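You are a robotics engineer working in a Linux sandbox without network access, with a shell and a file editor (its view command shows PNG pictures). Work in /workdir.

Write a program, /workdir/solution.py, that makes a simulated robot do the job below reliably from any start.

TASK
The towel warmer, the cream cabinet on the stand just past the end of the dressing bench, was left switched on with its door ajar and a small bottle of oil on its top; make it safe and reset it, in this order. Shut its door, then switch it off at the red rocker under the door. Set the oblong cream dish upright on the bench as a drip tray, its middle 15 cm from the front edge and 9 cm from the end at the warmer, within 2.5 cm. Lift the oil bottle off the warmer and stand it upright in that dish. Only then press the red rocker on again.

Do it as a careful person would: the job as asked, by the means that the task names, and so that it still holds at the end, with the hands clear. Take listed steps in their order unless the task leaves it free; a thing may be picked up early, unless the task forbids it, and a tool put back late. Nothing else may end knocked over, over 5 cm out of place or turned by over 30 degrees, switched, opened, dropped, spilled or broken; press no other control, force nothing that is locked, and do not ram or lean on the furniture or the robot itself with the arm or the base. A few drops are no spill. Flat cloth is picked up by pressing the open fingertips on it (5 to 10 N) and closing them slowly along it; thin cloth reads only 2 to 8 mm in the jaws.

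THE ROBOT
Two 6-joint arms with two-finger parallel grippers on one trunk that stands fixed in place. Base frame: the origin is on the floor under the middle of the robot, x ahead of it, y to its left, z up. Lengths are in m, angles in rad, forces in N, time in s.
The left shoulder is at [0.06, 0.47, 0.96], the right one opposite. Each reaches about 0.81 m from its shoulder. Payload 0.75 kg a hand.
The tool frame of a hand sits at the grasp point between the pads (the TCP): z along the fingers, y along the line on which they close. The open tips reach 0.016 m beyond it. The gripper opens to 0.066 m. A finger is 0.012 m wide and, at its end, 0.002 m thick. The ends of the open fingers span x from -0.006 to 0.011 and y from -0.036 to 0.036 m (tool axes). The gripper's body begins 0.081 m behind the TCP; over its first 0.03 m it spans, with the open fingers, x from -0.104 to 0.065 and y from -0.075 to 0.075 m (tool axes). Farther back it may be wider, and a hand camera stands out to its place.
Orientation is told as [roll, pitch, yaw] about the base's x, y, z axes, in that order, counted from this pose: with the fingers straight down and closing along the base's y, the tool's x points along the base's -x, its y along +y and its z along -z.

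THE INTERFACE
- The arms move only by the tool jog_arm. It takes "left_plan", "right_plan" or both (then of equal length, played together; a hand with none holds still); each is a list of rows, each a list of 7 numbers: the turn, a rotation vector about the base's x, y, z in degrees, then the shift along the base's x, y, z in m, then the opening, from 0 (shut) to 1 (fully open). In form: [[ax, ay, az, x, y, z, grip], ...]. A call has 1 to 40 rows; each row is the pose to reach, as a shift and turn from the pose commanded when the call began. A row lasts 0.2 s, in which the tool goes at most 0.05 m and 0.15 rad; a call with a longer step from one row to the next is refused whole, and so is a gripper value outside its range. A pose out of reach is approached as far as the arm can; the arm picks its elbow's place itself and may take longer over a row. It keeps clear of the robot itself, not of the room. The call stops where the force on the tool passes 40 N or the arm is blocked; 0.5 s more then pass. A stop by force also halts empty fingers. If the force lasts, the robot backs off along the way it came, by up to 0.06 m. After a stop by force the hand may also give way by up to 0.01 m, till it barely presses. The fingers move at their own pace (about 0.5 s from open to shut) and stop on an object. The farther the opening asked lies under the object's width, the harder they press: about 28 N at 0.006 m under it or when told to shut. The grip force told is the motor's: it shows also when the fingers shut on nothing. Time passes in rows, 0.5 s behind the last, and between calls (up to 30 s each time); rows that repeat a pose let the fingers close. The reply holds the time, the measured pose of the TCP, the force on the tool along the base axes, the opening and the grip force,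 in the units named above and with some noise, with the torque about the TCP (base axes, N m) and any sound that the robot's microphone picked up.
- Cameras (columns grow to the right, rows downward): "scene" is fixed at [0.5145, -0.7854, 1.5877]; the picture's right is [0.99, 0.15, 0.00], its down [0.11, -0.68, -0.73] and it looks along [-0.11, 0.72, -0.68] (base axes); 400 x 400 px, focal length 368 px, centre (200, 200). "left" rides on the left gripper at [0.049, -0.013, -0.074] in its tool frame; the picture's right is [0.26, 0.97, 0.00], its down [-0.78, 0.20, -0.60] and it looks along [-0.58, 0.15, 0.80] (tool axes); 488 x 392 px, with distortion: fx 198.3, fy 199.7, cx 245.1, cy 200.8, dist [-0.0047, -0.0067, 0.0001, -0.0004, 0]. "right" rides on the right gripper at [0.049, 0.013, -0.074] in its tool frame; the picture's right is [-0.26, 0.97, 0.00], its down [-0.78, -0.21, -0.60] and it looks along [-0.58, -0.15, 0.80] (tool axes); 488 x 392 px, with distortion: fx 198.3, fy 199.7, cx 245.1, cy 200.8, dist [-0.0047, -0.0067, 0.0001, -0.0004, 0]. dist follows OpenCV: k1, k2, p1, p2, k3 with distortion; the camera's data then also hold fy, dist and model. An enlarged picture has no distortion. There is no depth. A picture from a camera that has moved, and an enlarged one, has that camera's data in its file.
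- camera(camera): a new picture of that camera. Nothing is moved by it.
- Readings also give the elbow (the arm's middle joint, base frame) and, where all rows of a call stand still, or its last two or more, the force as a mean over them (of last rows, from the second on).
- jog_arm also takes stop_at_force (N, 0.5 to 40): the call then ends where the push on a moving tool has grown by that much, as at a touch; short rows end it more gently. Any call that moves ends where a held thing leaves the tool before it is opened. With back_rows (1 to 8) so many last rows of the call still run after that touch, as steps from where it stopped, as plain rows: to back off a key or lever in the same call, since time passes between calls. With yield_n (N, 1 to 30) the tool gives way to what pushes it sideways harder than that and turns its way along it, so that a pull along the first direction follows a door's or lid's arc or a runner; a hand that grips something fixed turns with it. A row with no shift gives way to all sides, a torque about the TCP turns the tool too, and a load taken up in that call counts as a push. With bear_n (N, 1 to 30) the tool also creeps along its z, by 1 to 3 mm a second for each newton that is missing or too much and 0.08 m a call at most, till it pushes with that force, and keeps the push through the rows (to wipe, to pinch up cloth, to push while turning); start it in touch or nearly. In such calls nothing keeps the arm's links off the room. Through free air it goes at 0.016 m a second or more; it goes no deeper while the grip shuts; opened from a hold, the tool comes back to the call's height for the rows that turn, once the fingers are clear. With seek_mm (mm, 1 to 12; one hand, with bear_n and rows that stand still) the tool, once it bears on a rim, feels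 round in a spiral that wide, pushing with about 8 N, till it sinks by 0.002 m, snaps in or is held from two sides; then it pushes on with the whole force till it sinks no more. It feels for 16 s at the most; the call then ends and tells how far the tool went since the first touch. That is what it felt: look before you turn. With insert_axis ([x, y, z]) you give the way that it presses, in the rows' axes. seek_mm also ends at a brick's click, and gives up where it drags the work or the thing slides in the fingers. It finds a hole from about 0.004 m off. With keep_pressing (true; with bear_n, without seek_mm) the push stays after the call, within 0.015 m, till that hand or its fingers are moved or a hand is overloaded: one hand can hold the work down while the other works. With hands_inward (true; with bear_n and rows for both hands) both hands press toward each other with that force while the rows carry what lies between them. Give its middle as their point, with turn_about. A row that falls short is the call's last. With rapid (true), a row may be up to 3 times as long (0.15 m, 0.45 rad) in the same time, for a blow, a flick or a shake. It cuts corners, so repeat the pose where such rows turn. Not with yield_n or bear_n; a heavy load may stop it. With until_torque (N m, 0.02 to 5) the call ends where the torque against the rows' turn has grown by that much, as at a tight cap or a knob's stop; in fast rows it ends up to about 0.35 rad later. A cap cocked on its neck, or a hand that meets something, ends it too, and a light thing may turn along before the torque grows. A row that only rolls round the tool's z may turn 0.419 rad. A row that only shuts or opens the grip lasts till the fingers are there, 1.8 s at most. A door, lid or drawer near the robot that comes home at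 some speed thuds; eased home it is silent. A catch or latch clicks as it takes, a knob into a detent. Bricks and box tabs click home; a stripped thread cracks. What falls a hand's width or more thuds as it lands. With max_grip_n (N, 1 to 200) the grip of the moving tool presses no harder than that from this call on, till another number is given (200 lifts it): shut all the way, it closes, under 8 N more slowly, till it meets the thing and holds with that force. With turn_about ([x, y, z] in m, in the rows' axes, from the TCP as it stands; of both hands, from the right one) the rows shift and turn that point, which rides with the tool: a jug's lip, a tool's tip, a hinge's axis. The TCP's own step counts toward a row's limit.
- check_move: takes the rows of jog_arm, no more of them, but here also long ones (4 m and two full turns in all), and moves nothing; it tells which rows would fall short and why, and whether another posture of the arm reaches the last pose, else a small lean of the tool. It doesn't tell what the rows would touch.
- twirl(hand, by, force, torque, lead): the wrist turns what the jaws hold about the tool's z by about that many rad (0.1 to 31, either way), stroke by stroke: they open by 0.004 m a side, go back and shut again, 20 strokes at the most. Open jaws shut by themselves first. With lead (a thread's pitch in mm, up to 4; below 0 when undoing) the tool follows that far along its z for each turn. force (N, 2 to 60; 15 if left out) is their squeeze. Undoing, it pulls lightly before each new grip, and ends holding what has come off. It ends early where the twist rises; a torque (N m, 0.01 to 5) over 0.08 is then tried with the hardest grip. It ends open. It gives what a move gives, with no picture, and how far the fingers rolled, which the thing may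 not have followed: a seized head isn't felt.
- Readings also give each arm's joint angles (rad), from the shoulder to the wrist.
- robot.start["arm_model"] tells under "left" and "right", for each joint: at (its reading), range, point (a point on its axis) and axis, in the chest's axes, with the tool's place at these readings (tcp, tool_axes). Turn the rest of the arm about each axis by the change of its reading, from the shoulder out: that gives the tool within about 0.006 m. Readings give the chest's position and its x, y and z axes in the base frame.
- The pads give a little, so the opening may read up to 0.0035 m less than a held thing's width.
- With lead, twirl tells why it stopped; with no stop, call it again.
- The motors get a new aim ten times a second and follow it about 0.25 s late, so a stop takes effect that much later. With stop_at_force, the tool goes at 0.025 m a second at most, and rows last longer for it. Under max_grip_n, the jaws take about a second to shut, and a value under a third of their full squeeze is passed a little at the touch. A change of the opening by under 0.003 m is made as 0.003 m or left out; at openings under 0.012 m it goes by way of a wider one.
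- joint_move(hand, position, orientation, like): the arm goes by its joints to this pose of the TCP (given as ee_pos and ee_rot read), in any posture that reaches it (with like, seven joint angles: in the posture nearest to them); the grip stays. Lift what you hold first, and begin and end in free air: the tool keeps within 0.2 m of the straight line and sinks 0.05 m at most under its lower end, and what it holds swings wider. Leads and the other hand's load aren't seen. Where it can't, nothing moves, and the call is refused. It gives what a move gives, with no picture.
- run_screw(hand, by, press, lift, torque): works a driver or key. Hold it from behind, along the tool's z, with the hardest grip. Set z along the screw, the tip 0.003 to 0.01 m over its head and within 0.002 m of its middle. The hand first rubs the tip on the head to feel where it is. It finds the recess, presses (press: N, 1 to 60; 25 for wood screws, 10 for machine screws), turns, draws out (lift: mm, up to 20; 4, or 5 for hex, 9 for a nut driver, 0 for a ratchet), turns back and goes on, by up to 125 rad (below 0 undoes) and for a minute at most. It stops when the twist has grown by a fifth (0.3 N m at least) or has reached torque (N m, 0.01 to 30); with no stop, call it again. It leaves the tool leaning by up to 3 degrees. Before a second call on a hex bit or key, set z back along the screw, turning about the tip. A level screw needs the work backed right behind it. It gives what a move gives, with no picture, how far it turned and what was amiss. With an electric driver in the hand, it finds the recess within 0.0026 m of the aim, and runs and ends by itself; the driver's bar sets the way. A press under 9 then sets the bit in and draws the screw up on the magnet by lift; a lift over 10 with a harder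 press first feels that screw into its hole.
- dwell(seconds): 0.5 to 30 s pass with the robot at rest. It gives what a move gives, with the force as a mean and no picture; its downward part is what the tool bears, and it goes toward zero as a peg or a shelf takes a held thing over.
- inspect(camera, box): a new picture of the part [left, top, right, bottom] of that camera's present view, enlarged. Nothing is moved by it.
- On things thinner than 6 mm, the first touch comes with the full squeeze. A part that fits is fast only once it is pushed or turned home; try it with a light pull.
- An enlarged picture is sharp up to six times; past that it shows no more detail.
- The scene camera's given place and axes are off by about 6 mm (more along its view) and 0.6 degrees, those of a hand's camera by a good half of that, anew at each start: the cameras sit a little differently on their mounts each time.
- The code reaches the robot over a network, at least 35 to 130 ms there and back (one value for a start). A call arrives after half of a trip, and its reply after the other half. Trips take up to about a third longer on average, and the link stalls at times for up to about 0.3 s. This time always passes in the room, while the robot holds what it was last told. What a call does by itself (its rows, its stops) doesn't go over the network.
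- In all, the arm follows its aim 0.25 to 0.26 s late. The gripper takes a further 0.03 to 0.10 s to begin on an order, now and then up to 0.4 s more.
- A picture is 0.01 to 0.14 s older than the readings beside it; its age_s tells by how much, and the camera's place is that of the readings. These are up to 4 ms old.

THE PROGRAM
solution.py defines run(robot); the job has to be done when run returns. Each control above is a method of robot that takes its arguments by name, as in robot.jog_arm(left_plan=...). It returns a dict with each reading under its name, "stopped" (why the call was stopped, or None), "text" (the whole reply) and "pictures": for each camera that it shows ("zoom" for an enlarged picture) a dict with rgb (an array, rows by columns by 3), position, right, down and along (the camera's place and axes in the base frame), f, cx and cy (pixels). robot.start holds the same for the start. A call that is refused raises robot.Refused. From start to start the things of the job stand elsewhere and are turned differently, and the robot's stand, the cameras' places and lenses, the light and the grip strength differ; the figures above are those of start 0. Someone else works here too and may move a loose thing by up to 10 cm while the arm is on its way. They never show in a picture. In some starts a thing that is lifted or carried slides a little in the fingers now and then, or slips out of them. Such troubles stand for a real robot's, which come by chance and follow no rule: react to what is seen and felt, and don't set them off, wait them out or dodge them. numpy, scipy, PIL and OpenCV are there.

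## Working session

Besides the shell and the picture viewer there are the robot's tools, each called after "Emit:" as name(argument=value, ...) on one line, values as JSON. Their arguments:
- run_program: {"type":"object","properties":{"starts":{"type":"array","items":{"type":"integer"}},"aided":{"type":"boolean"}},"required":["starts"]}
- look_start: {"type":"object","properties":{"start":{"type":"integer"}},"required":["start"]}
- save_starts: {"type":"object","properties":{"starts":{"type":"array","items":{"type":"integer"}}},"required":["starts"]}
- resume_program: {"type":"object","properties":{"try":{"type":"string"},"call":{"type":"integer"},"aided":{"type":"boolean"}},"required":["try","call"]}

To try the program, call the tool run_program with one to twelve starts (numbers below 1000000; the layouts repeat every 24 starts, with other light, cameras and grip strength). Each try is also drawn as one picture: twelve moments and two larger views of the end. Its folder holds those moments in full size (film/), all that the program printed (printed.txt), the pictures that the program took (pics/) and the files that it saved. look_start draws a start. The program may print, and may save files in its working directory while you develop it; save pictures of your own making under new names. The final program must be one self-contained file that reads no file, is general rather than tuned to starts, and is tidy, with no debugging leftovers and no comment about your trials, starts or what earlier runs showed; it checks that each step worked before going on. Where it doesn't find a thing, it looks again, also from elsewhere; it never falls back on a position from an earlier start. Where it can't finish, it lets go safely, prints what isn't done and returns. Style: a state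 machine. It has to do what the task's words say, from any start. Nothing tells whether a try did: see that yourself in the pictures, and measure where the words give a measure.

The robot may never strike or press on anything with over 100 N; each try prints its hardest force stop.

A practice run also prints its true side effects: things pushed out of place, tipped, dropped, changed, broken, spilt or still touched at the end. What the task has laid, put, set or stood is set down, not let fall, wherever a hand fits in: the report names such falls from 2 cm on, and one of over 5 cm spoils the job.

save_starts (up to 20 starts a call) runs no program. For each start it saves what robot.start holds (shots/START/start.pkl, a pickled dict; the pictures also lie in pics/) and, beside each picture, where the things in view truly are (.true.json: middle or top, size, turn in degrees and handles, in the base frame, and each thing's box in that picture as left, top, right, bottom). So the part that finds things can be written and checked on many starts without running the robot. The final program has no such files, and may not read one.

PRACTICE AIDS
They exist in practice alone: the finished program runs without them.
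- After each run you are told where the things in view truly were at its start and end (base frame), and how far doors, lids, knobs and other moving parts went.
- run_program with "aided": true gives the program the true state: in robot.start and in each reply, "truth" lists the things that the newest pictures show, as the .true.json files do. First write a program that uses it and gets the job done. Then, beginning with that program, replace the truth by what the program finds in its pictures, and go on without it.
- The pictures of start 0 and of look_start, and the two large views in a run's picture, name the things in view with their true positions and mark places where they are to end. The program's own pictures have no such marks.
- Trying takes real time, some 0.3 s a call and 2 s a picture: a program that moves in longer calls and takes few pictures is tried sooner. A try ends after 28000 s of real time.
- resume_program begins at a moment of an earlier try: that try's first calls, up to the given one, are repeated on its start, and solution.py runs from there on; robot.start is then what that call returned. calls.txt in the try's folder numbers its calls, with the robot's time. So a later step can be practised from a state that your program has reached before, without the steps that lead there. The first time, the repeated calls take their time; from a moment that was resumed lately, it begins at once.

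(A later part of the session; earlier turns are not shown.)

```bash
cd /workdir && cat src/d_arm.py src/c_loose.py src/z_log.py
```

```text
# ------------------------------------------------------------------ the arms

TOOL_DOWN = np.diag([-1.0, 1.0, -1.0])
TUCKED = np.array([0.24, 0.0, 0.2])
FIRM = 25.0  # newtons as read, of which about half is the joints' friction


def attitude(yaw, tilt, bank=0.0):
    """Tool axes with the fingers pointing along yaw and tilt below level, banked about that heading."""
    return spin(yaw) @ turn(bank * EX) @ turn((np.pi / 2 + tilt) * EY)


def in_sight(distance):
    """The point in tool axes that the hand camera sees best at this distance, clear of the fingers."""
    return np.array([0.049 - 0.17 * distance, 0.0, 0.985 * distance - 0.074])


def finger_wire(view):
    """The outline of the two open fingers, in tool axes."""
    wire = Wire(view)
    outer, near, far = np.array([[0.0078, 0.0359, 0.0158], [0.0078, 0.0329, 0.0158], [-0.0016, 0.0329, 0.0158]])
    edges = ((outer + [0.0048, 0.0087, -0.022], outer, EY, 12), (near, far, UP, 8),
             (far, far + [-0.0105, 0.0028, -0.03], -EY, 12))
    for mirror, (begin, end, outward, count) in itertools.product(([1, -1, 1], [1, 1, 1]), edges):
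        points = begin + np.linspace(1 / 7, 6 / 7, count)[:, None] * (end - begin)
        wire.add("finger", points * mirror, unit(end - begin) * mirror, outward * mirror, DARK)
    return wire


def hide_fingers(view, width):
    """Leaves the fingers, that far apart, out of a picture whose camera is given in tool axes."""
    sections = ((0.016, -0.002, 0.008, 0.003), (-0.025, -0.016, 0.017, 0.02), (-0.04, -0.021, 0.02, 0.04),
                (-0.065, -0.03, 0.02, 0.045))
    for side, pair in itertools.product((-1, 1), zip(sections, sections[1:])):
        view.hide([(x, side * (width / 2 + y), z) for z, *xs, thick in pair for x in xs for y in (0, thick)])
    return view


def straight_lines(view):
    """The rays to both ends of each long straight edge in a picture, and its weight."""
    grey = view.tones[..., 0]
    grey = np.clip(255 + 400 * (grey - np.percentile(grey, 98)), 0, 255).astype(np.uint8)
    found = cv2.createLineSegmentDetector().detect(grey)[0]
    ends = np.empty((0, 2, 2)) if found is None else found.reshape(-1, 2, 2)
    length = np.linalg.norm(ends[:, 0] - ends[:, 1], axis=1)
    keep = length > 14
    if keep.any():
        keep &= view.shows(ends.mean(1))
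    return view.rays(ends[keep]), np.minimum(length[keep], 80) / 40


class Arm:
    """One arm, moved by true poses of its tool.

    The joints' readings are off by fixed amounts, which are found from the room's level and
    upright edges in the hand camera. The commands lead the joints by their friction and sag.
    Joints are counted as waist, lean of the upper arm, bend of the elbow, roll, pitch, twist.
    """

    DOUBT = np.array([0.015, 0.008, 0.008, 0.045, 0.015, 0.04])
    SLACK = np.array([[0.003, 0.009, 0.005, 0.006, 0.001, 0.005], [-0.003, -0.011, -0.013, -0.006, -0.009, -0.005]])
    SAG = np.array([[0, -0.031, 0, 0, 0, 0], [0, -0.082, 0, 0, 0, 0]])

    def __init__(self, robot, side, rest):
        self.robot, self.side, self.rest = robot, side, rest
        model, chest = robot.start["arm_model"][side], np.array(robot.start["chest position"])
        chain = np.array([model["point"][k] for k in (1, 3, 5)] + [model["tcp"]]) + chest
        self.shoulder, self.links = chain[0], np.linalg.norm(np.diff(chain, axis=0), axis=1)
        mirror = np.sign(model["axis"][0][2])
        crank = np.arctan2(*(chain[1] - chain[0])[[0, 2]]) - model["at"][1]
        self.signs, self.zero = np.array([mirror, 1, 1, mirror, 1, mirror]), np.array([0, crank, -crank, 0, 0, 0])
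        self.offsets, self.slack, self.falling = np.zeros(6), self.SLACK.copy(), np.zeros(6, int)
        self.opening, self.aim, self.lines, self.room = 1.0, None, [], np.eye(3)
        self._note(robot.start)
        self.hand = spin(-self.bearing(self.pose[0])) @ self.pose[1]
        view = self._on_tool(robot.start["pictures"][side])
        fit = Fit(lambda change: finger_wire(view.nudged(change)), np.zeros(6), [0.004] * 2 + [0.006] * 4,
                  (30, 20, 12, 8, 4, 3), 0.04)
        self.nudge = fit.values * (fit.support() > 0.6)
        self.mount = hide_fingers(view.nudged(self.nudge), self.width)
        self.lines.append((self.joints, *straight_lines(self.mount)))

    # ---- kinematics

    def forward(self, joints):
        """TCP and tool axes at these joints; several sets of joints may be stacked."""
        joints = np.asarray(joints, float)[..., None]
        upper = turn(joints[..., 0, :] * UP) @ turn(joints[..., 1, :] * EY)
        fore = upper @ turn(joints[..., 2, :] * EY)
        tool = fore @ turn(joints[..., 3, :] * UP) @ turn(joints[..., 4, :] * EY) @ turn(joints[..., 5, :] * UP)
        return self.shoulder + sum(size * axes[..., 2] for size, axes in zip(self.links, (upper, fore, tool))), tool

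    def inverse(self, pos, axes):
        wrist = pos - self.links[2] * axes[:, 2] - self.shoulder
        upper, fore, far = self.links[0], self.links[1], np.linalg.norm(wrist)
        out = np.hypot(*wrist[:2])
        waist = np.arctan2(wrist[1], wrist[0])
        lean = np.arctan2(out, wrist[2]) - np.arccos(min((far ** 2 + upper ** 2 - fore ** 2) / (2 * far * upper), 1.0))
        slope = np.arctan2(out - upper * np.sin(lean), wrist[2] - upper * np.cos(lean))
        hand = (spin(waist) @ turn(slope * EY)).T @ axes
        roll = np.arctan(hand[1, 2] / hand[0, 2]) if np.hypot(hand[0, 2], hand[1, 2]) > 1e-6 else 0.0
        hand = spin(-roll) @ hand
        return np.array([waist, lean, slope - lean, roll, np.arctan2(hand[0, 2], hand[2, 2]),
                         np.arctan2(hand[1, 0], hand[1, 1])])

    def reaches(self, pos, axes):
        return np.linalg.norm(pos - self.links[2] * axes[:, 2] - self.shoulder) < 0.98 * self.links[:2].sum()

    def bearing(self, pos):
        return np.arctan2(pos[1] - self.shoulder[1], pos[0] - self.shoulder[0])

    def facing(self, pos, tilt, twist=0.0):
        """Tool axes that point straight out from the shoulder at pos, tilt below level."""
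        return attitude(self.bearing(pos), tilt) @ spin(twist)

    def bringing(self, point, target, tilt, twist=0.0):
        """The pose facing out that brings a point in tool axes to target."""
        pos = target
        for _ in range(6):
            pos = target - self.facing(pos, tilt, twist) @ point
        return pos, self.facing(pos, tilt, twist)

    @property
    def pose(self):
        return self.forward(self.joints + self.offsets)

    # ---- seeing

    def _on_tool(self, picture):
        view = View(picture)
        pos, axes = self.forward(self.joints)
        return view.posed((view.pos - pos) @ axes, axes.T @ view.axes)

    def _in_room(self, view):
        pos, axes = self.pose
        return view.posed(pos + axes @ view.pos, axes @ view.axes)

    def look(self, learn=False):
        """A picture from the hand camera at its true pose; with learn, it also refines the joints' offsets."""
        picture = self.robot.camera(camera=self.side)["pictures"][self.side]
        view = hide_fingers(self._on_tool(picture).nudged(self.nudge), self.width)
        if learn:
            self.lines.append((self.joints, *straight_lines(view)))
            self.calibrate()
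        return self._in_room(view)

    def zoom(self, point, radius):
        """An enlarged picture of what lies within radius of a point."""
        view = self._in_room(self.mount)
        middle, half = view.project(point), radius * view.scale(point)
        box = np.clip([middle - half, middle + half], 0, view.rgb.shape[1::-1]).astype(int)
        picture = self.robot.inspect(camera=self.side, box=box.ravel().tolist())["pictures"]["zoom"]
        return self._in_room(self._on_tool(picture).nudged(self.nudge))

    def _slants(self, offsets):
        """By what angle each line seen so far misses each of the room's three directions."""
        slants = []
        for joints, rays, _ in self.lines:
            axes = self.room.T @ self.forward(joints + offsets)[1]
            normal, middle = (unit(v) @ np.swapaxes(axes, -1, -2) for v in (cross(rays[:, 0], rays[:, 1]), rays.sum(1)))
            slants.append(normal / np.sqrt(1.02 - middle ** 2))
        return np.concatenate(slants, -2)

    def calibrate(self):
        weights = np.concatenate([weight for _, _, weight in self.lines])
        trials = np.vstack([self.offsets, np.random.default_rng(0).normal(size=(1500, 6)) * 1.3 * self.DOUBT])
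        agreement = np.exp(-0.5 * (np.abs(self._slants(trials)).min(-1) / 0.02) ** 2) @ weights
        offsets = trials[(agreement - 0.2 * ((trials / self.DOUBT) ** 2).sum(1)).argmax()]
        for width in (0.03, 0.02, 0.015, 0.01, 0.01):
            slants = self._slants(offsets + np.vstack([np.zeros(6), 1e-3 * np.diag(self.DOUBT)]))
            slants = slants[:, np.arange(len(weights)), np.abs(slants[0]).argmin(1)]
            slopes = 1e3 * (slants[1:] - slants[0])
            weighted = slopes * weights / (1 + (slants[0] / width) ** 2) ** 2 / 0.02 ** 2
            step = np.linalg.solve(weighted @ slopes.T + np.eye(6), weighted @ slants[0] + offsets / self.DOUBT)
            offsets = offsets - step * self.DOUBT
        self.offsets = offsets

    # ---- moving

    def _note(self, reply):
        self.joints = np.delete(reply[self.side + "_joint angles"], 2) * self.signs + self.zero
        self.width, self.force = reply[self.side + "_width"], np.array(reply[self.side + "_wrist_force"])
        self.stopped, self.clicked = reply["stopped"], "click" in reply["text"]
        self.meant = self.joints.copy()
        if self.stopped:
            self.aim = None

    def _lead(self, joints):
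        """The command that brings the joints' readings from where they were last meant to these."""
        moves = np.abs(joints - self.meant) > 0.0008
        self.falling = np.where(moves, joints < self.meant, self.falling)
        self.meant = np.where(moves, joints, self.meant)
        out = self.links[0] * np.sin(joints[1]) + self.links[1] * np.sin(joints[1] + joints[2])
        return self.meant + (self.slack + out * self.SAG)[self.falling, np.arange(6)]

    def _finish(self, reply, learn):
        meant = self.meant
        self._note(reply)
        if learn and not self.stopped:
            self.slack[self.falling, np.arange(6)] += np.clip(meant - self.joints, -0.015, 0.015)
            self.slack = np.clip(self.slack, self.SLACK - 0.025, self.SLACK + 0.025)

    def _swing(self, joints):
        self.aim = self._lead(joints)
        pos, axes = self.forward(self.aim)
        like = np.insert((self.aim - self.zero) * self.signs, 2, 0.0)
        angles = Rotation.from_matrix(axes @ TOOL_DOWN).as_euler("xyz")
        return self.robot.joint_move(hand=self.side, position=pos.tolist(), orientation=angles.tolist(),
                                     like=like.tolist())

    def _check(self):
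        if self.stopped:
            raise Trouble(f"the {self.side} arm was {self.stopped}")

    def _rejoin(self):
        """After a stop the commanded pose is unknown; this sets it to where the arm stands."""
        if self.aim is None:
            self._finish(self._swing(self.joints), False)

    def _line(self, pos, axes, pace):
        """Joint commands along a straight line; the hand's attitude changes evenly as seen from the waist."""
        self._rejoin()
        start, first = self.pose[0], self.hand
        self.hand = spin(-self.bearing(pos)) @ axes
        swing = rotvec(self.hand @ first.T)
        count = 1 + int(max(np.linalg.norm(pos - start) / pace, np.linalg.norm(swing) / 0.08))
        for share in np.arange(1, count + 1) / count:
            point = start + share * (pos - start)
            yield point, self.inverse(point, spin(self.bearing(point)) @ turn(share * swing) @ first) - self.offsets

    def _play(self, aims, learn):
        """Plays joint commands as rows of jog_arm, split where a step would be too long."""
        pos, axes = self.forward(self.aim)
        rows = []
        for aim in aims:
            (here, there), (was, will) = self.forward([self.aim, aim])
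            count = 1 + int(max(np.linalg.norm(there - here) / 0.04, np.linalg.norm(rotvec(will @ was.T)) / 0.12))
            for point, frame in zip(*self.forward(np.linspace(self.aim, aim, count + 1)[1:])):
                rows.append([*np.degrees(rotvec(frame @ axes.T)).tolist(), *(point - pos).tolist(), self.opening])
            self.aim = aim
        self._finish(self.robot.jog_arm(**{self.side + "_plan": rows}), learn)

    def glide(self, pos, axes, pace=0.015, learn=True):
        """Goes in a straight line by pace metres a row."""
        path = [joints for _, joints in self._line(pos, axes, pace)]
        for first in range(0, len(path), 30):
            self._play([self._lead(joints) for joints in path[first:first + 30]], learn)
            self._check()

    def settle(self, pos, axes, pace=0.015, within=0.003):
        """Glides to a pose and makes up for what is left."""
        self.glide(pos, axes, pace)
        if np.linalg.norm(self.pose[0] - pos) > within:
            self.glide(pos, axes, pace)

    def feel(self, pos, axes, pace, give):
        """Creeps toward a pose till a click, a firm push or till it hangs back by give; tells whether one came."""
        way = unit(pos - self.pose[0])
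        for point, aim in [(point, self._lead(joints)) for point, joints in self._line(pos, axes, pace)]:
            self._play([aim], False)
            if self.clicked or self.stopped or (point - self.pose[0]) @ way > give or -self.force @ way > FIRM:
                return True
        return False

    def back_off(self, distance):
        """Draws the hand back along its fingers."""
        pos, axes = self.pose
        self.glide(pos - distance * axes[:, 2], spin(self.bearing(pos)) @ self.hand, 0.01, learn=False)

    def tuck(self, bearing):
        """Draws the hand in and up without turning the waist, then turns to a bearing."""
        def tucked(angle):
            return self.shoulder + spin(angle) @ TUCKED, attitude(angle, np.pi / 2)

        pos, axes = tucked(self.bearing(self.pose[0]))
        if np.linalg.norm(self.pose[0] - pos) > 0.02:
            self.glide(pos, axes, 0.03)
        if abs(self.bearing(pos) - bearing) > 0.03:
            self.hand = attitude(0.0, np.pi / 2)
            self._finish(self._swing(self.inverse(*tucked(bearing)) - self.offsets), True)
            self._check()

    def park(self):
        self.tuck(self.rest)

    def reach_out(self, pos, axes):
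        """Goes to a pose from anywhere, by way of the tucked posture."""
        self.tuck(self.bearing(pos))
        self.glide(pos, axes, 0.025)

    def grip(self, opening, rows=1):
        """Opens or shuts the fingers evenly over some rows, with the tool at rest."""
        self._rejoin()
        plan = [[0.0] * 6 + [float(share)] for share in np.linspace(self.opening, opening, rows + 1)[1:]]
        self.opening = opening
        self._note(self.robot.jog_arm(**{self.side + "_plan": plan + plan[-1:] * 2}))


# ------------------------------------------------------------------ the dish, the bottle and the rocker

DISH_HALF, DISH_HEIGHT, DISH_FLOOR = np.array([0.0625, 0.045, 0.0]), 0.024, 0.008
CAP_MIDDLE, ROCKER_HALF = 0.074, np.array([0.0066, 0.0104])


class Seen:
    """A thing found in a picture: the middle of its foot, its axes, and how well its edges showed."""

    def __init__(self, fit, axes):
        self.fit, self.pos, self.axes, self.support = fit, fit.values[:3], axes, fit.support()
        self.yaw = np.arctan2(axes[1, 0], axes[0, 0])
        self.tilt = np.arccos(np.clip(axes[2, 2], -1, 1))


def reaches_for(view, point, metres):
    return [np.clip(view.scale(np.asarray(point)) * reach, 2.5, 24) for reach in metres]


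def dish_outline():
    """Points round the dish's rim, and their outward normals."""
    angle = np.r_[np.zeros(3), np.linspace(0.2, 1.37, 4), np.full(5, np.pi / 2)]
    share = np.ones((12, 3))
    share[:3, 1], share[7:, 0] = [0.17, 0.5, 0.83], [0.9, 0.7, 0.5, 0.3, 0.1]
    normals = np.c_[np.cos(angle), np.sin(angle), 0 * angle]
    points = share * (DISH_HALF - [0.0256, 0.0256, 0]) + 0.0256 * normals + (DISH_HEIGHT - 0.0005) * UP
    mirrors = np.array([[[x, y, 1]] for x in (-1, 1) for y in (-1, 1)])
    return (points * mirrors).reshape(-1, 3), (normals * mirrors).reshape(-1, 3)


def dish_ribs():
    """Points round the four ribs on the dish's floor, and their outward normals."""
    outline = [(0.0026 * side, y, side, 0) for side in (-1, 1) for y in (-0.015, -0.005, 0.005, 0.015)]
    outline += [(0.0, 0.0211 * side, 0, side) for side in (-1, 1)]
    ribs = np.array([(0.0209 * (k - 1.5) + x, y, DISH_FLOOR, nx, ny, 0) for k in range(4) for x, y, nx, ny in outline])
    return ribs[:, :3], ribs[:, 3:]


DISH_RIM, DISH_RIBS = dish_outline(), dish_ribs()


def dish_wire(view, pos, axes, rough=False):
    wire = Wire(view)

    def add(part, points, normals, tone, usable=True):
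        wire.add(part, points @ axes.T + pos, cross(UP, normals) @ axes.T, normals @ axes.T, tone, usable)

    (rim, outward), (ribs, aside) = DISH_RIM, DISH_RIBS
    add("rim", rim, outward, CREAM if rough else unit(CREAM - DARK))
    if not rough:
        add("rim", rim - 0.0027 * outward, outward, DARK)
        eye = (view.pos - pos) @ axes
        at_rim = ribs + (eye - ribs) * (DISH_HEIGHT - DISH_FLOOR) / max(eye[2] - DISH_FLOOR, 1e-3)
        add("ribs", ribs, aside, -DARK, (np.abs(at_rim[:, :2]) < DISH_HALF[:2] - 0.005).all(1))
    return wire


def fit_dish(view, pos, axes, spread, metres=(0.008, 0.006, 0.004, 0.003, 0.002, 0.002)):
    fit = Fit(lambda v: dish_wire(view, v[:3], turn(v[3:]) @ axes), [*pos, 0, 0, 0], spread,
              reaches_for(view, pos, metres), 0.01)
    return Seen(fit, turn(fit.values[3:]) @ axes)


def find_dish(view, middle, span):
    """The dish standing on the bench within span of middle, or None."""
    def rough(pose):
        return dish_wire(view, np.array([*pose[:2], BENCH_TOP]), spin(pose[2]), True)

    found = []
    for pose in search(rough, middle[:2], span, 0.008, np.radians(np.arange(-90, 90, 15)), 0.03, 6):
        for x, y, yaw in search(rough, pose[:2], 0, 0.002, pose[2] + np.radians([-8, -4, 0, 4, 8]), 0.03, 2):
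            found.append(fit_dish(view, np.array([x, y, BENCH_TOP]), spin(yaw), [0.01, 0.01, 0.004, 0.01, 0.01, 0.1]))
    found = [seen for seen in found if seen.support > 0.6 and seen.fit.support("ribs") > 0.4 and is_smooth(view, seen)]
    return max(found, key=lambda seen: seen.support, default=None)


def is_smooth(view, dish):
    """Whether the dish's wall is plain, unlike wicker or towelling."""
    rim, outward = DISH_RIM
    wall = view.project((rim - 0.011 * outward) @ dish.axes.T + dish.pos)
    steps = [view.sample(wall + shift, view.tones) - view.sample(wall - shift, view.tones) for shift in np.eye(2)]
    return np.median(np.hypot(*steps)[:, 0]) < 0.04


def bottle_wire(view, foot, axis):
    """The outline of the bottle with its dark cap."""
    wire, sight = Wire(view), view.pos - foot
    height = sight @ axis
    far = max(np.linalg.norm(sight - height * axis), 1e-6)
    near = (sight - height * axis) / far
    side = cross(axis, near)
    for part, low, high, count, tone in (("body", (0.005, 0.0162), (0.045, 0.0162), 10, ANY),
                                         ("body", (0.052, 0.0122), (0.058, 0.0098), 3, DARK),
                                         ("cap", (0.068, 0.0114), (0.08, 0.0114), 5, DARK)):
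        level, radius = np.linspace(low, high, count).T[..., None]
        slope = (high[1] - low[1]) / (high[0] - low[0])
        cos = np.clip((radius + (height - level) * slope) / far, -0.99, 0.99)
        for hand in (-1, 1):
            out = cos * near + hand * np.sqrt(1 - cos ** 2) * side
            wire.add(part, foot + level * axis + radius * out, unit(axis + slope * out), out, tone)
    for part, level, radius, way in (("cap", 0.083, 0.0111, 1), ("body", 0.0, 0.0139, -1)):
        angle = np.linspace(-0.8, 0.8, 6)[:, None]
        out = np.sign((level - height) * way) * np.cos(angle) * near + np.sin(angle) * side
        wire.add(part, foot + level * axis + radius * out, cross(axis, out), way * axis, DARK)
    return wire


def fit_bottle(view, foot, axes, spread, metres=(0.008, 0.005, 0.003, 0.002, 0.002)):
    def tilted(values):
        return axes @ turn([values[3], values[4], 0.0])

    fit = Fit(lambda v: bottle_wire(view, v[:3], tilted(v)[:, 2]), [*foot, 0, 0], spread,
              reaches_for(view, foot, metres), 0.02)
    return Seen(fit, tilted(fit.values))


def find_bottle(view, foot, span):
    """The bottle standing at the height of foot within span of it, or None."""
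    def upright(pose):
        return bottle_wire(view, np.array([*pose[:2], foot[2]]), UP)

    found = [fit_bottle(view, np.array([*pose[:2], foot[2]]), np.eye(3), [0.015, 0.015, 0.006, 0.03, 0.03])
             for pose in search(upright, foot[:2], span, 0.004, [0.0], 0.25, 8)]
    found = [seen for seen in found if seen.support > 0.7 and has_dark_cap(view, seen)]
    return max(found, key=lambda seen: seen.support, default=None)


def has_dark_cap(view, bottle):
    """Whether the cap is dark and the shoulder under it amber."""
    cap, shoulder = (np.median(view.sample(view.project(bottle.pos + np.outer(levels, bottle.axes[:, 2])), view.tones), 0)
                     for levels in (np.linspace(0.071, 0.079, 5), np.linspace(0.049, 0.055, 5)))
    return cap[0] < np.percentile(view.tones[..., 0], 85) - 0.45 and (cap - shoulder) @ [0, 0.6, -0.8] > 0.08


def find_rocker(view, guess, inward):
    """Where the red rocker shows on the warmer's front near guess, or None."""
    scale, red = view.scale(guess), view.tones @ np.float32([0.0, -1.0, 0.3])
    _, _, stats, middles = cv2.connectedComponentsWithStats((red - np.median(red) > 0.5).astype(np.uint8))
    found = [(area, view.on_plane(middle, guess, inward)) for area, middle in zip(stats[1:, cv2.CC_STAT_AREA], middles[1:])
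             if 0.4 < area / (4 * ROCKER_HALF.prod() * scale ** 2) < 2.5]
    found = [(area, point) for area, point in found if np.linalg.norm(point - guess) < 0.06]
    return max(found, key=lambda blob: blob[0])[1] if found else None


def fit_rocker(view, face, yaw):
    """The middle of the rocker's face in an enlarged picture, its distance told by its height; or None."""
    def model(middle):
        (side, up), z = ROCKER_HALF, middle[2]
        key = Box((0.0, -side, z - up), (0.0047, side, z + up), 0.0, (*middle[:2], yaw))
        return key.draw(Wire(view), "rocker", "-x-y -x+z +x+z -x-z", 12, tone=RED)

    fit = Fit(model, face, [0.02] * 3, (40, 28, 18, 10, 6, 4, 3), 0.05)
    return fit.values if fit.support() > 0.72 else None


def lamp_lit(view, lamp):
    """Whether the lamp beside the rocker glows; None where it is out of sight."""
    around = view.project(lamp) + view.scale(lamp) * 0.0005 * (np.mgrid[:29, :29].transpose(1, 2, 0) - 14)
    if view.shows(around).mean() < 0.9:
        return None
    red = view.sample(around, view.rgb)[..., 0].astype(float)
    return bool(red.max() > min(1.45 * np.median(red), 245))




import pickle, sys, traceback
LOG=[];_out=open('log.txt','w')
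def _w(*a): _print(*a,file=_out,flush=True)
_print=print
def print(*a):
    _w('##',*a)
    if len(a)==1: _print(*a)
def _wrap(name):
    f=getattr(Arm,name)
    def g(self,*a,**k):
        try: return f(self,*a,**k)
        finally:
            p,R=self.pose
            extra=''
            if name in('glide','feel'): extra=f'err={np.round((p-a[0])*1e3,1)} rot={np.degrees(np.linalg.norm(rotvec(R@a[1].T))):.1f}'
            if name=='_play' and sys._getframe(1).f_code.co_name=='feel': extra=f"lag={np.round((p-sys._getframe(1).f_locals['point'])*1e3,1)}"
            if name!='_play' or extra:
                r=self.last
                _w(f"[{N[0]}] t={r['time_s']} {self.side[0]} {name} p={np.round(p,4)} {extra} w={self.width} F={r[self.side+'_wrist_force']}",self.stopped or '',*[l for l in r['text'].split('\n') if 'heard' in l])
    setattr(Arm,name,g)
_note=Arm._note
def _n(self,r): self.last=r;_note(self,r)
Arm._note=_n
for _k in('glide','feel','grip','_play'): _wrap(_k)
def _wl(name):
    f=getattr(Arm,name)
    def g(self,*a,**k):
        v=f(self,*a,**k)
        if name=='look': LOG.append((N[0],self.side,v.pos,v.axes,self.width,self.pose,self.offsets))
        if name=='zoom' or k.get('learn'): _w(f'[{N[0]}] {name} {self.side} off={np.degrees(self.offsets).round(1)}')
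        return v
    setattr(Arm,name,g)
_wl('look');_wl('zoom')
def _we(name):
    f=getattr(Errand,name)
    def g(self,*a,**k):
        h=self.hold;r=f(self,*a,**k)
        if name=='measure_hold':
            _w(f'[{N[0]}] hold {self.name} d={np.round((self.hold[0]-h[0])*1e3,1)} turn={np.degrees(rotvec(self.hold[1]@h[1].T)).round(1)} up={self.held()[1][:,2].round(3)} foot={self.held()[0].round(4)}','KEPT' if self.hold is h else '', SUP[-1])
        else: _w(f'[{N[0]}] {name} {self.name}',r and (r.pos.round(4),round(r.yaw,3),round(r.support,2)))
        return r
    setattr(Errand,name,g)
for _k in('sight','follow','measure_hold'): _we(_k)
SUP=[];_si=Seen.__init__
def _s(self,*a): _si(self,*a);SUP.append(round(self.support,2))
Seen.__init__=_s
def _wj(name):
    f=getattr(Job,name)
    def g(self): _w('=====',name);return f(self)
    setattr(Job,name,g)
for _k in('survey','shut_door','switch_off','switch_on','take_stock','set_dish','fetch_bottle','stand_bottle','empty_dish','clear_hands'): _wj(_k)
N=[0];T={}
class _R:
    def __init__(s,r): s._r=r;s.start=r.start;s.Refused=r.Refused
    def __getattr__(s,k):
        f=getattr(s._r,k)
        def g(**kw):
            N[0]+=1;r=f(**kw)
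            for t in r.get('truth',[]):
                if t['name'] in('soap dish','oil dropper bottle','towel warmer switch'):
                    v=(t.get('centre'),t.get('tilt',t.get('now')))
                    if T.get(t['name'])!=v: T[t['name']]=v;_w('      truth',t['name'][-6:],*v)
            return r
        return g
_run=run
def run(robot):
    np.set_printoptions(suppress=True,linewidth=200,precision=4)
    try: _run(_R(robot))
    except Exception: _print('EXC',traceback.format_exc().strip().split('\n')[-1][:200]);_w(traceback.format_exc())
    pickle.dump(LOG,open('log.pkl','wb'))
```

```bash
cd /workdir && cat src/b_vision.py src/c_things.py src/d_errand.py
```

```text
# ------------------------------------------------------------------ pictures and edge fitting

# How a picture's tones (brightness, greenness, yellowness) change from inside an outline to outside.
ANY, DARK, CREAM, RED = np.array([[0.0, 0.0, 0.0], [1.0, 0.0, 0.0], [0.0, -0.6, -0.8], [0.45, 0.89, 0.0]])


class View:
    """A picture with its camera's geometry."""

    def __init__(self, picture):
        self.rgb = np.asarray(picture["rgb"])
        self.pos = np.array(picture["position"], float)
        u, _, vt = np.linalg.svd(np.array([picture[k] for k in ("right", "down", "along")], float).T)
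        self.axes = u @ vt
        self.focal = np.array([picture["f"], picture.get("fy", picture["f"])], float)
        self.centre = np.array([picture["cx"], picture["cy"]], float) - 0.5
        self.radial = np.array(picture.get("dist", (0.0, 0.0)), float)[:2]
        r, g, b = cv2.split(cv2.GaussianBlur(np.log(self.rgb.astype(np.float32) + 25.0), (0, 0), 0.8))
        tints = cv2.GaussianBlur(cv2.merge([g - r, (r + g) / 2 - b]), (0, 0), 1.0)
        self.tones = np.dstack([(r + 2 * g + b) / 4, 1.5 * tints])
        self.masked = np.zeros(self.rgb.shape[:2], np.uint8)

    def posed(self, pos, axes):
        other = copy.copy(self)
        other.pos, other.axes = np.asarray(pos, float), axes
        return other

    def nudged(self, change):
        """The view with its camera shifted by change[:3] and turned by change[3:], in its own axes."""
        return self.posed(self.pos + self.axes @ change[:3], self.axes @ turn(change[3:]))

    def _bend(self, xy):
        r2 = np.minimum((xy ** 2).sum(-1, keepdims=True), 4.0)
        return 1 + r2 * (self.radial[0] + r2 * self.radial[1])

    def project(self, points):
        local = (np.asarray(points, float) - self.pos) @ self.axes
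        xy = local[..., :2] / np.maximum(local[..., 2:], 1e-3)
        return xy * self._bend(xy) * self.focal + self.centre

    def rays(self, pixels):
        bent = (np.asarray(pixels, float) - self.centre) / self.focal
        xy = bent / self._bend(bent / self._bend(bent))
        return unit(np.concatenate([xy, np.ones_like(xy[..., :1])], -1) @ self.axes.T)

    def on_plane(self, pixels, point, normal):
        rays = self.rays(pixels)
        return self.pos + rays * (np.dot(point - self.pos, normal) / (rays @ normal))[..., None]

    def scale(self, point):
        """Pixels per metre at a point."""
        return self.focal[0] / max(np.dot(point - self.pos, self.axes[:, 2]), 0.02)

    def sample(self, pixels, image):
        flat = np.ascontiguousarray(pixels.reshape(len(pixels), -1, 2), np.float32)
        out = cv2.remap(image, flat, None, cv2.INTER_LINEAR, borderMode=cv2.BORDER_REPLICATE)
        return out.reshape(pixels.shape[:-1] + image.shape[2:])

    def shows(self, pixels):
        height, width = self.rgb.shape[:2]
        inside = ((pixels >= 3) & (pixels <= [width - 4, height - 4])).all(-1)
        return inside & (self.sample(pixels, self.masked) == 0)

    def hide(self, points):
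        """Leaves out what lies behind the hull of these points."""
        hull = cv2.convexHull(np.rint(np.clip(self.project(points), -1e4, 1e4)).astype(np.int32))
        patch = cv2.fillConvexPoly(np.zeros_like(self.masked), hull, 1)
        self.masked = self.masked | cv2.dilate(patch, np.ones((7, 7), np.uint8))

    def normals(self, points, tangents):
        """Pixels of edge points, and the picture's unit normals to the right of their tangents."""
        pixels = self.project(points)
        along = self.project(points + 1e-3 * tangents) - pixels + 1e-9
        return pixels, unit(np.stack([-along[..., 1], along[..., 0]], -1))


class Wire:
    """Points on a thing's edges as one view sees them, in named parts."""

    def __init__(self, view):
        self.view = view
        self.points, self.tangents, self.tones = np.empty((3, 0, 3))
        self.usable, self.parts = np.empty(0, bool), np.empty(0, str)

    def add(self, part, points, tangents, outward, tone=ANY, usable=True):
        """Adds points, their tangents turned so that in the picture the outside lies to their right."""
        count = len(points)
        tangents = tangents * np.sign((cross(points - self.view.pos, tangents) * outward).sum(1, keepdims=True))
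        self.points = np.concatenate([self.points, points])
        self.tangents = np.concatenate([self.tangents, tangents])
        self.tones = np.concatenate([self.tones, np.broadcast_to(tone, (count, 3))])
        self.usable = np.concatenate([self.usable, np.broadcast_to(usable, count)])
        self.parts = np.concatenate([self.parts, np.full(count, part)])
        return self


def contrast(change, tones):
    """How strongly changes of tone agree with the expected ones."""
    return np.where(tones.any(-1), np.maximum((change * tones).sum(-1), 0.0), np.linalg.norm(change, axis=-1))


def find_edges(view, pixels, normals, tones, reach):
    """Offset along each normal to the best edge within reach, and that edge's contrast."""
    steps = np.arange(-np.ceil(reach) - 1, np.ceil(reach) + 1.1, 0.5)
    sides = np.stack([normals[:, 1], -normals[:, 0]], -1)
    grid = (pixels[:, None, None] + steps[None, :, None, None] * normals[:, None, None]
            + np.array([-2.0, 0.0, 2.0])[None, None, :, None] * sides[:, None, None])
    profile = view.sample(grid, view.tones).mean(2)
    strength, steps = contrast(profile[:, 2:] - profile[:, :-2], tones[:, None]), steps[1:-1]
    inner = strength[:, 1:-1]
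    peak = (inner >= strength[:, :-2]) & (inner > strength[:, 2:])
    merit = peak * np.sqrt(inner) * np.exp(-0.5 * (steps[1:-1] / reach) ** 2)
    best, rows = merit.argmax(1) + 1, np.arange(len(pixels))
    before, top, after = (strength[rows, best + k] for k in (-1, 0, 1))
    offset = steps[best] + 0.25 * np.clip((before - after) / (before - 2 * top + after - 1e-9), -1, 1)
    return offset, top * (merit.max(1) > 0)


class Fit:
    """Moves a wire model onto a picture's edges.

    model(values) gives a Wire; spread is how far the values may lie from prior, reaches are the
    shrinking search distances in pixels, and faint is the least contrast that counts as an edge.
    """

    def __init__(self, model, start, spread, reaches, faint, prior=None):
        values, spread = np.array(start, float), np.array(spread, float)
        prior = values.copy() if prior is None else np.array(prior, float)
        for reach in reaches:
            wire = model(values)
            pixels, normals = wire.view.normals(wire.points, wire.tangents)
            offset, strength = find_edges(wire.view, pixels, normals, wire.tones, reach)
            self.seen = wire.usable & wire.view.shows(pixels)
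            trust = self.seen * np.clip(strength / faint - 0.5, 0.0, 1.0)
            moved = [model(values + nudge) for nudge in np.diag(spread * 1e-3)]
            slopes = 1e3 * np.array([((w.view.project(w.points) - pixels) * normals).sum(1) for w in moved]).T
            step, miss = np.zeros(len(values)), offset
            for width in np.maximum(np.array([1.0, 0.5, 0.3, 0.2, 0.2]) * reach, 0.6):
                weighted = slopes.T * (0.25 * trust / (1 + (miss / width) ** 2) ** 2)
                step = np.linalg.solve(weighted @ slopes + np.eye(len(values)),
                                       weighted @ offset + (prior - values) / spread)
                miss = offset - slopes @ step
            values = values + step * spread
        self.values, self.wire = values, wire
        self.hits = (trust > 0.5) & (np.abs(miss) < 1.5)

    def support(self, *parts):
        """The share of the parts' points in view that found an edge; little in view counts against it."""
        chosen = np.isin(self.wire.parts, parts) if parts else np.ones(len(self.hits), bool)
        return self.hits[chosen].sum() / max(self.seen[chosen].sum(), 0.5 * self.wire.usable[chosen].sum(), 1)


def search(model, middle, span, step, angles, full, keep=4):
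    """The poses (x, y, angle) on a grid at which model(pose) lies best on edges, none close to another.

    An edge counts fully from the contrast full on.
    """
    wire = model((*middle, angles[0]))
    view = wire.view
    gap = np.clip(0.7 * step * view.scale(wire.points.mean(0)), 1.5, 8.0)
    tones = cv2.GaussianBlur(view.tones, (0, 0), 0.5 * gap)
    block = step * (np.mgrid[:8, :8].reshape(2, -1).T - 3.5)
    shifts = np.pad(block, ((0, 0), (0, 1)))[:, None]
    counts = 1 + (2 * np.broadcast_to(span, 2) / (8 * step)).astype(int)
    poses, scores = [], []
    for cell, angle in itertools.product(np.ndindex(*counts), angles):
        centre = middle + 8 * step * (cell - (counts - 1) / 2)
        wire = model((*centre, angle))
        if not wire.usable.any():
            continue
        pixels, normals = view.normals(wire.points[wire.usable] + shifts, wire.tangents[wire.usable])
        across, along = (view.sample(pixels + gap * way, tones) - view.sample(pixels - gap * way, tones)
                         for way in (normals, normals[..., ::-1] * [1, -1]))
        expected = wire.tones[wire.usable]
        edge = contrast(across, expected) - contrast(along, expected) - contrast(-along, expected) * expected.any(-1)
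        shown = view.shows(pixels)
        scores.append((np.clip(edge / full, -0.5, 1.0) * shown).sum(1) / (shown.sum(1) + 0.3 * shown.shape[1]))
        poses.append(np.pad(centre + block, ((0, 0), (0, 1)), constant_values=angle))
    poses, scores, best = np.concatenate(poses), np.concatenate(scores), []
    for _ in range(keep):
        best.append(poses[scores.argmax()])
        scores[np.linalg.norm(poses[:, :2] - best[-1][:2], axis=1) < 2.5 * step] = -np.inf
    return best


class Box:
    """A box with rounded edges between two corners, in the level frame pose."""

    def __init__(self, low, high, radius, pose=(0.0, 0.0, 0.0)):
        self.low, self.high, self.radius, self.pose = np.array(low), np.array(high), radius, pose

    def hides(self, eye, points):
        eye = unplace(self.pose, eye)
        way = unplace(self.pose, points) - eye + 1e-12
        ends = np.array([(self.low - eye) / way, (self.high - eye) / way])
        enter, leave = ends.min(0).max(1), ends.max(0).min(1)
        return (enter < leave) & (enter < 1) & (leave > 0)

    def draw(self, wire, part, edges, count, blockers=(), tone=ANY):
        """Adds edges, each named by its two faces as in '-x+z'; with a tone only outlines are usable."""
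        eye = unplace(self.pose, wire.view.pos)
        for faces in edges.split():
            first, second = ((1 if faces[k] == "+" else -1) * np.eye(3)["xyz".index(faces[k + 1])] for k in (0, 2))
            outward, tangent = first + second, cross(first, second)
            share = (outward + 1) / 2 + np.outer(np.linspace(-0.45, 0.45, count), np.abs(tangent))
            corner = self.low + share * (self.high - self.low)
            facing = [np.dot(eye - corner[0], normal) > 0 for normal in (first, second)]
            grazing = unit(cross(tangent, eye - corner[0]))
            bulge = unit(outward) if all(facing) else grazing * np.sign(grazing @ outward)
            points = place(self.pose, corner + self.radius * (bulge - outward))
            usable = np.full(count, any(facing) and not (all(facing) and tone.any()))
            for other in blockers:
                usable &= ~other.hides(wire.view.pos, points)
            wire.add(part, points, spin(self.pose[2]) @ tangent, spin(self.pose[2]) @ outward, tone, usable)
        return wire


# ------------------------------------------------------------------ the furniture

WARMER_TOP, BENCH_TOP, STAND_TOP = 1.14, 0.85, 0.8
TRUNK = Box((-0.2373, -0.5985, 0.7762), (0.1783, 0.5985, 0.8384), 0.0)
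CAMERA_DOUBT = [0.005, 0.005, 0.008, 0.0105, 0.0105, 0.0105]
FAINT = 0.012


def cabinet(warmer):
    """The warmer's frame has its origin under the door's hinge and its x into the cabinet."""
    return Box((0.03, -0.4094, 0.858), (0.307, 0.0, WARMER_TOP), 0.004, warmer)


def door_leaf(pose):
    return Box((0.002, -0.4146, 0.868), (0.031, 0.003, 1.138), 0.003, pose)


def draw_trunk(wire):
    return TRUNK.draw(wire, "trunk", "+x+z +x-z -x+z +y+z", 45, tone=DARK)


def draw_cabinet(wire, warmer, blockers=()):
    plinth = Box((0.021, -0.416, 0.817), (0.3, 0.0, 0.856), 0.003, warmer)
    cabinet(warmer).draw(wire, "cabinet", "-x+z +x+z +y+z -y+z -x-y +x-y", 20, blockers)
    return plinth.draw(wire, "cabinet", "-y-z", 15, blockers)


def draw_door(wire, pose, warmer):
    return door_leaf(pose).draw(wire, "door", "-x+z +x+z -x-y +x-y +x-z -x-z", 20, [cabinet(warmer)])


def draw_bench(wire, corner):
    """The bench's frame has its origin under the corner of its front edge and its end at the warmer."""
    top = Box((0.0, -0.4, BENCH_TOP - 0.04), (0.3, 0.0, BENCH_TOP), 0.002, corner)
    return top.draw(top.draw(wire, "front", "-x+z", 30), "end", "+y+z", 30)


class Room:
    """The warmer, its door and the bench as the fixed camera shows them, and that camera's error."""

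    def __init__(self, view):
        self.nudge = Fit(lambda nudge: draw_trunk(Wire(view.nudged(nudge))), np.zeros(6), CAMERA_DOUBT,
                         (24, 16, 10, 6, 4, 3), FAINT).values
        level = view.nudged(self.nudge)
        warmer = self._best(lambda pose: draw_cabinet(Wire(level), pose), (0.55, 0.5), (0.25, 0.3), 0.012,
                            np.radians(np.arange(-24, 25, 6)))
        corner = self._best(lambda pose: draw_bench(Wire(level), pose), place(warmer, (-0.11, -0.58, 0))[:2], 0.04,
                            0.006, warmer[2] + np.radians([-2, 0, 2]))
        door = self._door_guess(level, warmer)

        def model(values):
            nudge, warmer, door, corner = self._split(values)
            leaf = warmer - [0, 0, door]
            wire = draw_cabinet(draw_trunk(Wire(view.nudged(nudge))), warmer, [door_leaf(leaf)])
            return draw_bench(draw_door(wire, leaf, warmer), corner)

        start = np.array([*self.nudge, *warmer, door, *corner[:2], corner[2] - warmer[2]])
        self.fit = Fit(model, start, CAMERA_DOUBT + [0.05] * 6 + [0.002], (10, 7, 5, 4, 3, 3), FAINT,
                       start * ([0] * 6 + [1] * 6 + [0]))
        self.nudge, self.warmer, self.door, self.corner = self._split(self.fit.values)
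        self.found = min(self.fit.support(part) for part in ("cabinet", "door", "front", "end")) > 0.45

    @staticmethod
    def _split(values):
        return values[:6], values[6:9], values[9], values[10:] + [0, 0, values[8]]

    @staticmethod
    def _best(model, middle, span, step, yaws):
        fits = [Fit(model, pose, [0.02, 0.02, 0.05], (10, 6, 4), FAINT)
                for pose in search(model, np.array(middle), span, step, yaws, 0.04)]
        return max(fits, key=Fit.support).values

    @staticmethod
    def _door_guess(view, warmer):
        angles = np.radians(np.arange(0, 110, 1.0))
        pose = search(lambda pose: draw_door(Wire(view), pose, warmer), warmer[:2], 0, 0.004, warmer[2] - angles, 0.04, 1)
        return warmer[2] - pose[0][2]

    def door_angle(self, view):
        """How far the door stands open in a later picture, or None if it does not show."""
        fit = Fit(lambda angle: draw_door(Wire(view), self.warmer - [0, 0, angle[0]], self.warmer),
                  [self._door_guess(view, self.warmer)], [0.05], (6, 4, 3), FAINT)
        return fit.values[0] if fit.support() > 0.35 else None


# ------------------------------------------------------------------ moving things

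class Errand:
    """One arm taking a loose thing to another place, with its fingers tilted that far below level.

    A subclass tells how its thing is found (find, fit), looked at (viewpoint) and held (grasp,
    carrying). Places are those of the middle of the thing's foot.
    """

    GAPS = (0.05, 0.024, 0.0)
    LIFT = 0.02
    name = opening = widths = None

    def __init__(self, arm, tilt):
        self.arm, self.tilt, self.hold, self.trail = arm, tilt, None, []

    def sight(self, guess, span=0.13):
        """Looks for the thing near guess, from several sides if need be; None if it is not there."""
        for farther, aside in ((0.0, 0.0), (0.05, 0.0), (0.05, 0.06), (0.05, -0.06)):
            self.arm.glide(*self.viewpoint(guess, farther, aside), pace=0.02)
            seen = self.find(self.arm.look(learn=True), guess, span)
            if seen:
                return seen
        return None

    def go_and_see(self, guess, span=0.13):
        self.arm.grip(1.0)
        self.arm.reach_out(*self.viewpoint(guess, 0.0, 0.0))
        return self.sight(guess, span)

    def follow(self, view, seen):
        """The standing thing in a new picture, if it is still about where it was seen."""
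        again = self.fit(view, seen.pos, seen.axes, 0.01)
        if again.support < self.sure:
            again = self.find(view, seen.pos, 0.025)
        return again if again and np.linalg.norm(again.pos - seen.pos) < 0.02 else None

    def approach(self, seen):
        """Brings the open fingers round the thing, looking anew at each stage; None if it has gone."""
        for gap in self.GAPS:
            for _ in range(4):
                pos, axes = self.grasp(seen)
                self.arm.glide(pos - gap * axes[:, 2], axes, 0.006 + 0.2 * gap)
                seen = self.follow(self.arm.look(), seen)
                if seen is None:
                    return None
                pos, axes = self.grasp(seen)
                miss = np.linalg.norm(pos - gap * axes[:, 2] - self.arm.pose[0])
                if miss < 0.004 + 0.1 * gap:
                    break
            else:
                return None
        return seen

    def pick(self, seen):
        """Takes the thing and lifts it a little."""
        for _ in range(4):
            self.arm.grip(self.opening)
            there = self.approach(seen)
            if there:
                break
            self.arm.back_off(0.04)
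            self.arm.grip(1.0)
            seen = self.sight(seen.pos)
            if seen is None:
                raise Trouble(f"the {self.name} is not where it was")
        else:
            raise Trouble(f"the hand did not get round the {self.name}")
        pos, axes = self.arm.pose
        self.arm.grip(0.0, 7)
        self.hold, self.trail = (axes.T @ (there.pos - pos), axes.T @ there.axes), []
        self.check_grip()
        self.carry(there.pos + self.LIFT * UP, 0.005)
        self.measure_hold()

    def check_grip(self):
        if not self.widths[0] < self.arm.width < self.widths[1]:
            self.hold = None
            raise Trouble(f"the {self.name} is not in the fingers")

    def held(self):
        pos, axes = self.arm.pose
        return pos + axes @ self.hold[0], axes @ self.hold[1]

    def measure_hold(self):
        """Finds how the thing sits in the fingers now; returns the picture, with the thing left out."""
        view, (tcp, tool), (pos, axes) = self.arm.look(), self.arm.pose, self.held()
        fits = []
        for swing in turn(np.outer([0.0, 0.15, -0.15, 0.3, -0.3], tool[:, 1])):
            fits.append(self.fit(view, tcp + swing @ (pos - tcp), swing @ axes, 0.1))
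            if fits[0].support > self.sure:
                break
        best = max(fits, key=lambda seen: seen.support)
        if best.support > 0.5:
            self.hold = tool.T @ (best.pos - tcp), tool.T @ best.axes
        view.hide(best.fit.wire.points)
        return view

    def carry(self, foot, pace=0.015):
        self.trail.append(foot)
        self.arm.settle(*self.carrying(foot), pace)
        self.check_grip()

    def lower(self, foot):
        """Sets the thing down by feel from just above its place, and lets go."""
        self.arm.glide(*self.carrying(foot + 0.012 * UP), 0.005)
        self.measure_hold()
        if not self.arm.feel(*self.carrying(foot - 0.025 * UP), 0.002, 0.0045):
            raise Trouble(f"nothing bears the {self.name}")
        self.arm.grip(self.opening, 8)
        self.hold = None
        self.arm.back_off(0.07)

    def put_back(self):
        """Returns a held thing along the way it came."""
        self.check_grip()
        for foot in self.trail[-2::-1]:
            self.arm.glide(*self.carrying(foot))
        self.lower(self.trail[0] - self.LIFT * UP)


class DishErrand(Errand):
    """The dish is pinched by its long wall on the right, the hand banked to that wall's flare."""

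    name, opening, widths, sure = "dish", 0.45, (0.0015, 0.01), 0.6
    find = staticmethod(find_dish)

    def __init__(self, arm, yaw):
        super().__init__(arm, None)
        self.yaw = yaw

    @staticmethod
    def fit(view, pos, axes, lean):
        return fit_dish(view, pos, axes, [0.008, 0.008, 0.004, lean, lean, 0.1])

    def viewpoint(self, foot, farther, aside):
        return self.arm.bringing(in_sight(0.22 + farther) + aside * EY, foot, np.radians(58))

    def pinch(self, foot, yaw):
        """The steepest pinch within reach."""
        wall = foot + spin(yaw) @ [0.0, 0.0035 - DISH_HALF[1], DISH_HEIGHT - 0.008]
        for tilt in np.radians(np.arange(68, 33, -2)):
            axes = attitude(yaw, min(tilt, self.tilt or tilt), np.radians(17))
            if self.arm.reaches(wall + 0.04 * UP, axes):
                return wall - axes @ [0.003, 0.0, 0.009], axes
        raise Trouble("the dish is out of reach")

    def grasp(self, seen):
        return self.pinch(seen.pos, self.yaw + (seen.yaw - self.yaw + np.pi / 2) % np.pi - np.pi / 2)

    def carrying(self, foot):
        half_turns = round((np.arctan2(*self.held()[1][1::-1, 0]) - self.yaw) / np.pi)
        axes = spin(self.yaw + np.pi * half_turns) @ self.hold[1].T
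        return foot - axes @ self.hold[0], axes

    def bound_for(self, goal):
        """Keeps the pinch flat enough for the goal to be in reach."""
        self.tilt = np.arcsin(-self.pinch(goal, self.yaw)[1][2, 2] / np.cos(np.radians(17)))


class BottleErrand(Errand):
    """The bottle is held by its cap."""

    name, opening, widths, sure = "bottle", 1.0, (0.012, 0.03), 0.72
    PADS = np.array([0.002, 0.0, 0.002])
    find = staticmethod(find_bottle)

    @staticmethod
    def fit(view, pos, axes, lean):
        return fit_bottle(view, pos, axes, [0.008, 0.008, 0.005, lean, lean])

    def viewpoint(self, foot, farther, aside):
        return self.arm.bringing(in_sight(0.19 + farther) + aside * EY, foot + 0.045 * UP, self.tilt)

    def grasp(self, seen):
        return self.arm.bringing(self.PADS, seen.pos + CAP_MIDDLE * UP, self.tilt)

    def carrying(self, foot):
        x, y, z = self.hold[1][:, 2]
        tilt = np.clip(np.arcsin(-z), max(self.tilt - 0.25, 0.05), self.tilt + 0.25)
        return self.arm.bringing(self.hold[0], foot, tilt, np.arctan2(y, -x))
```

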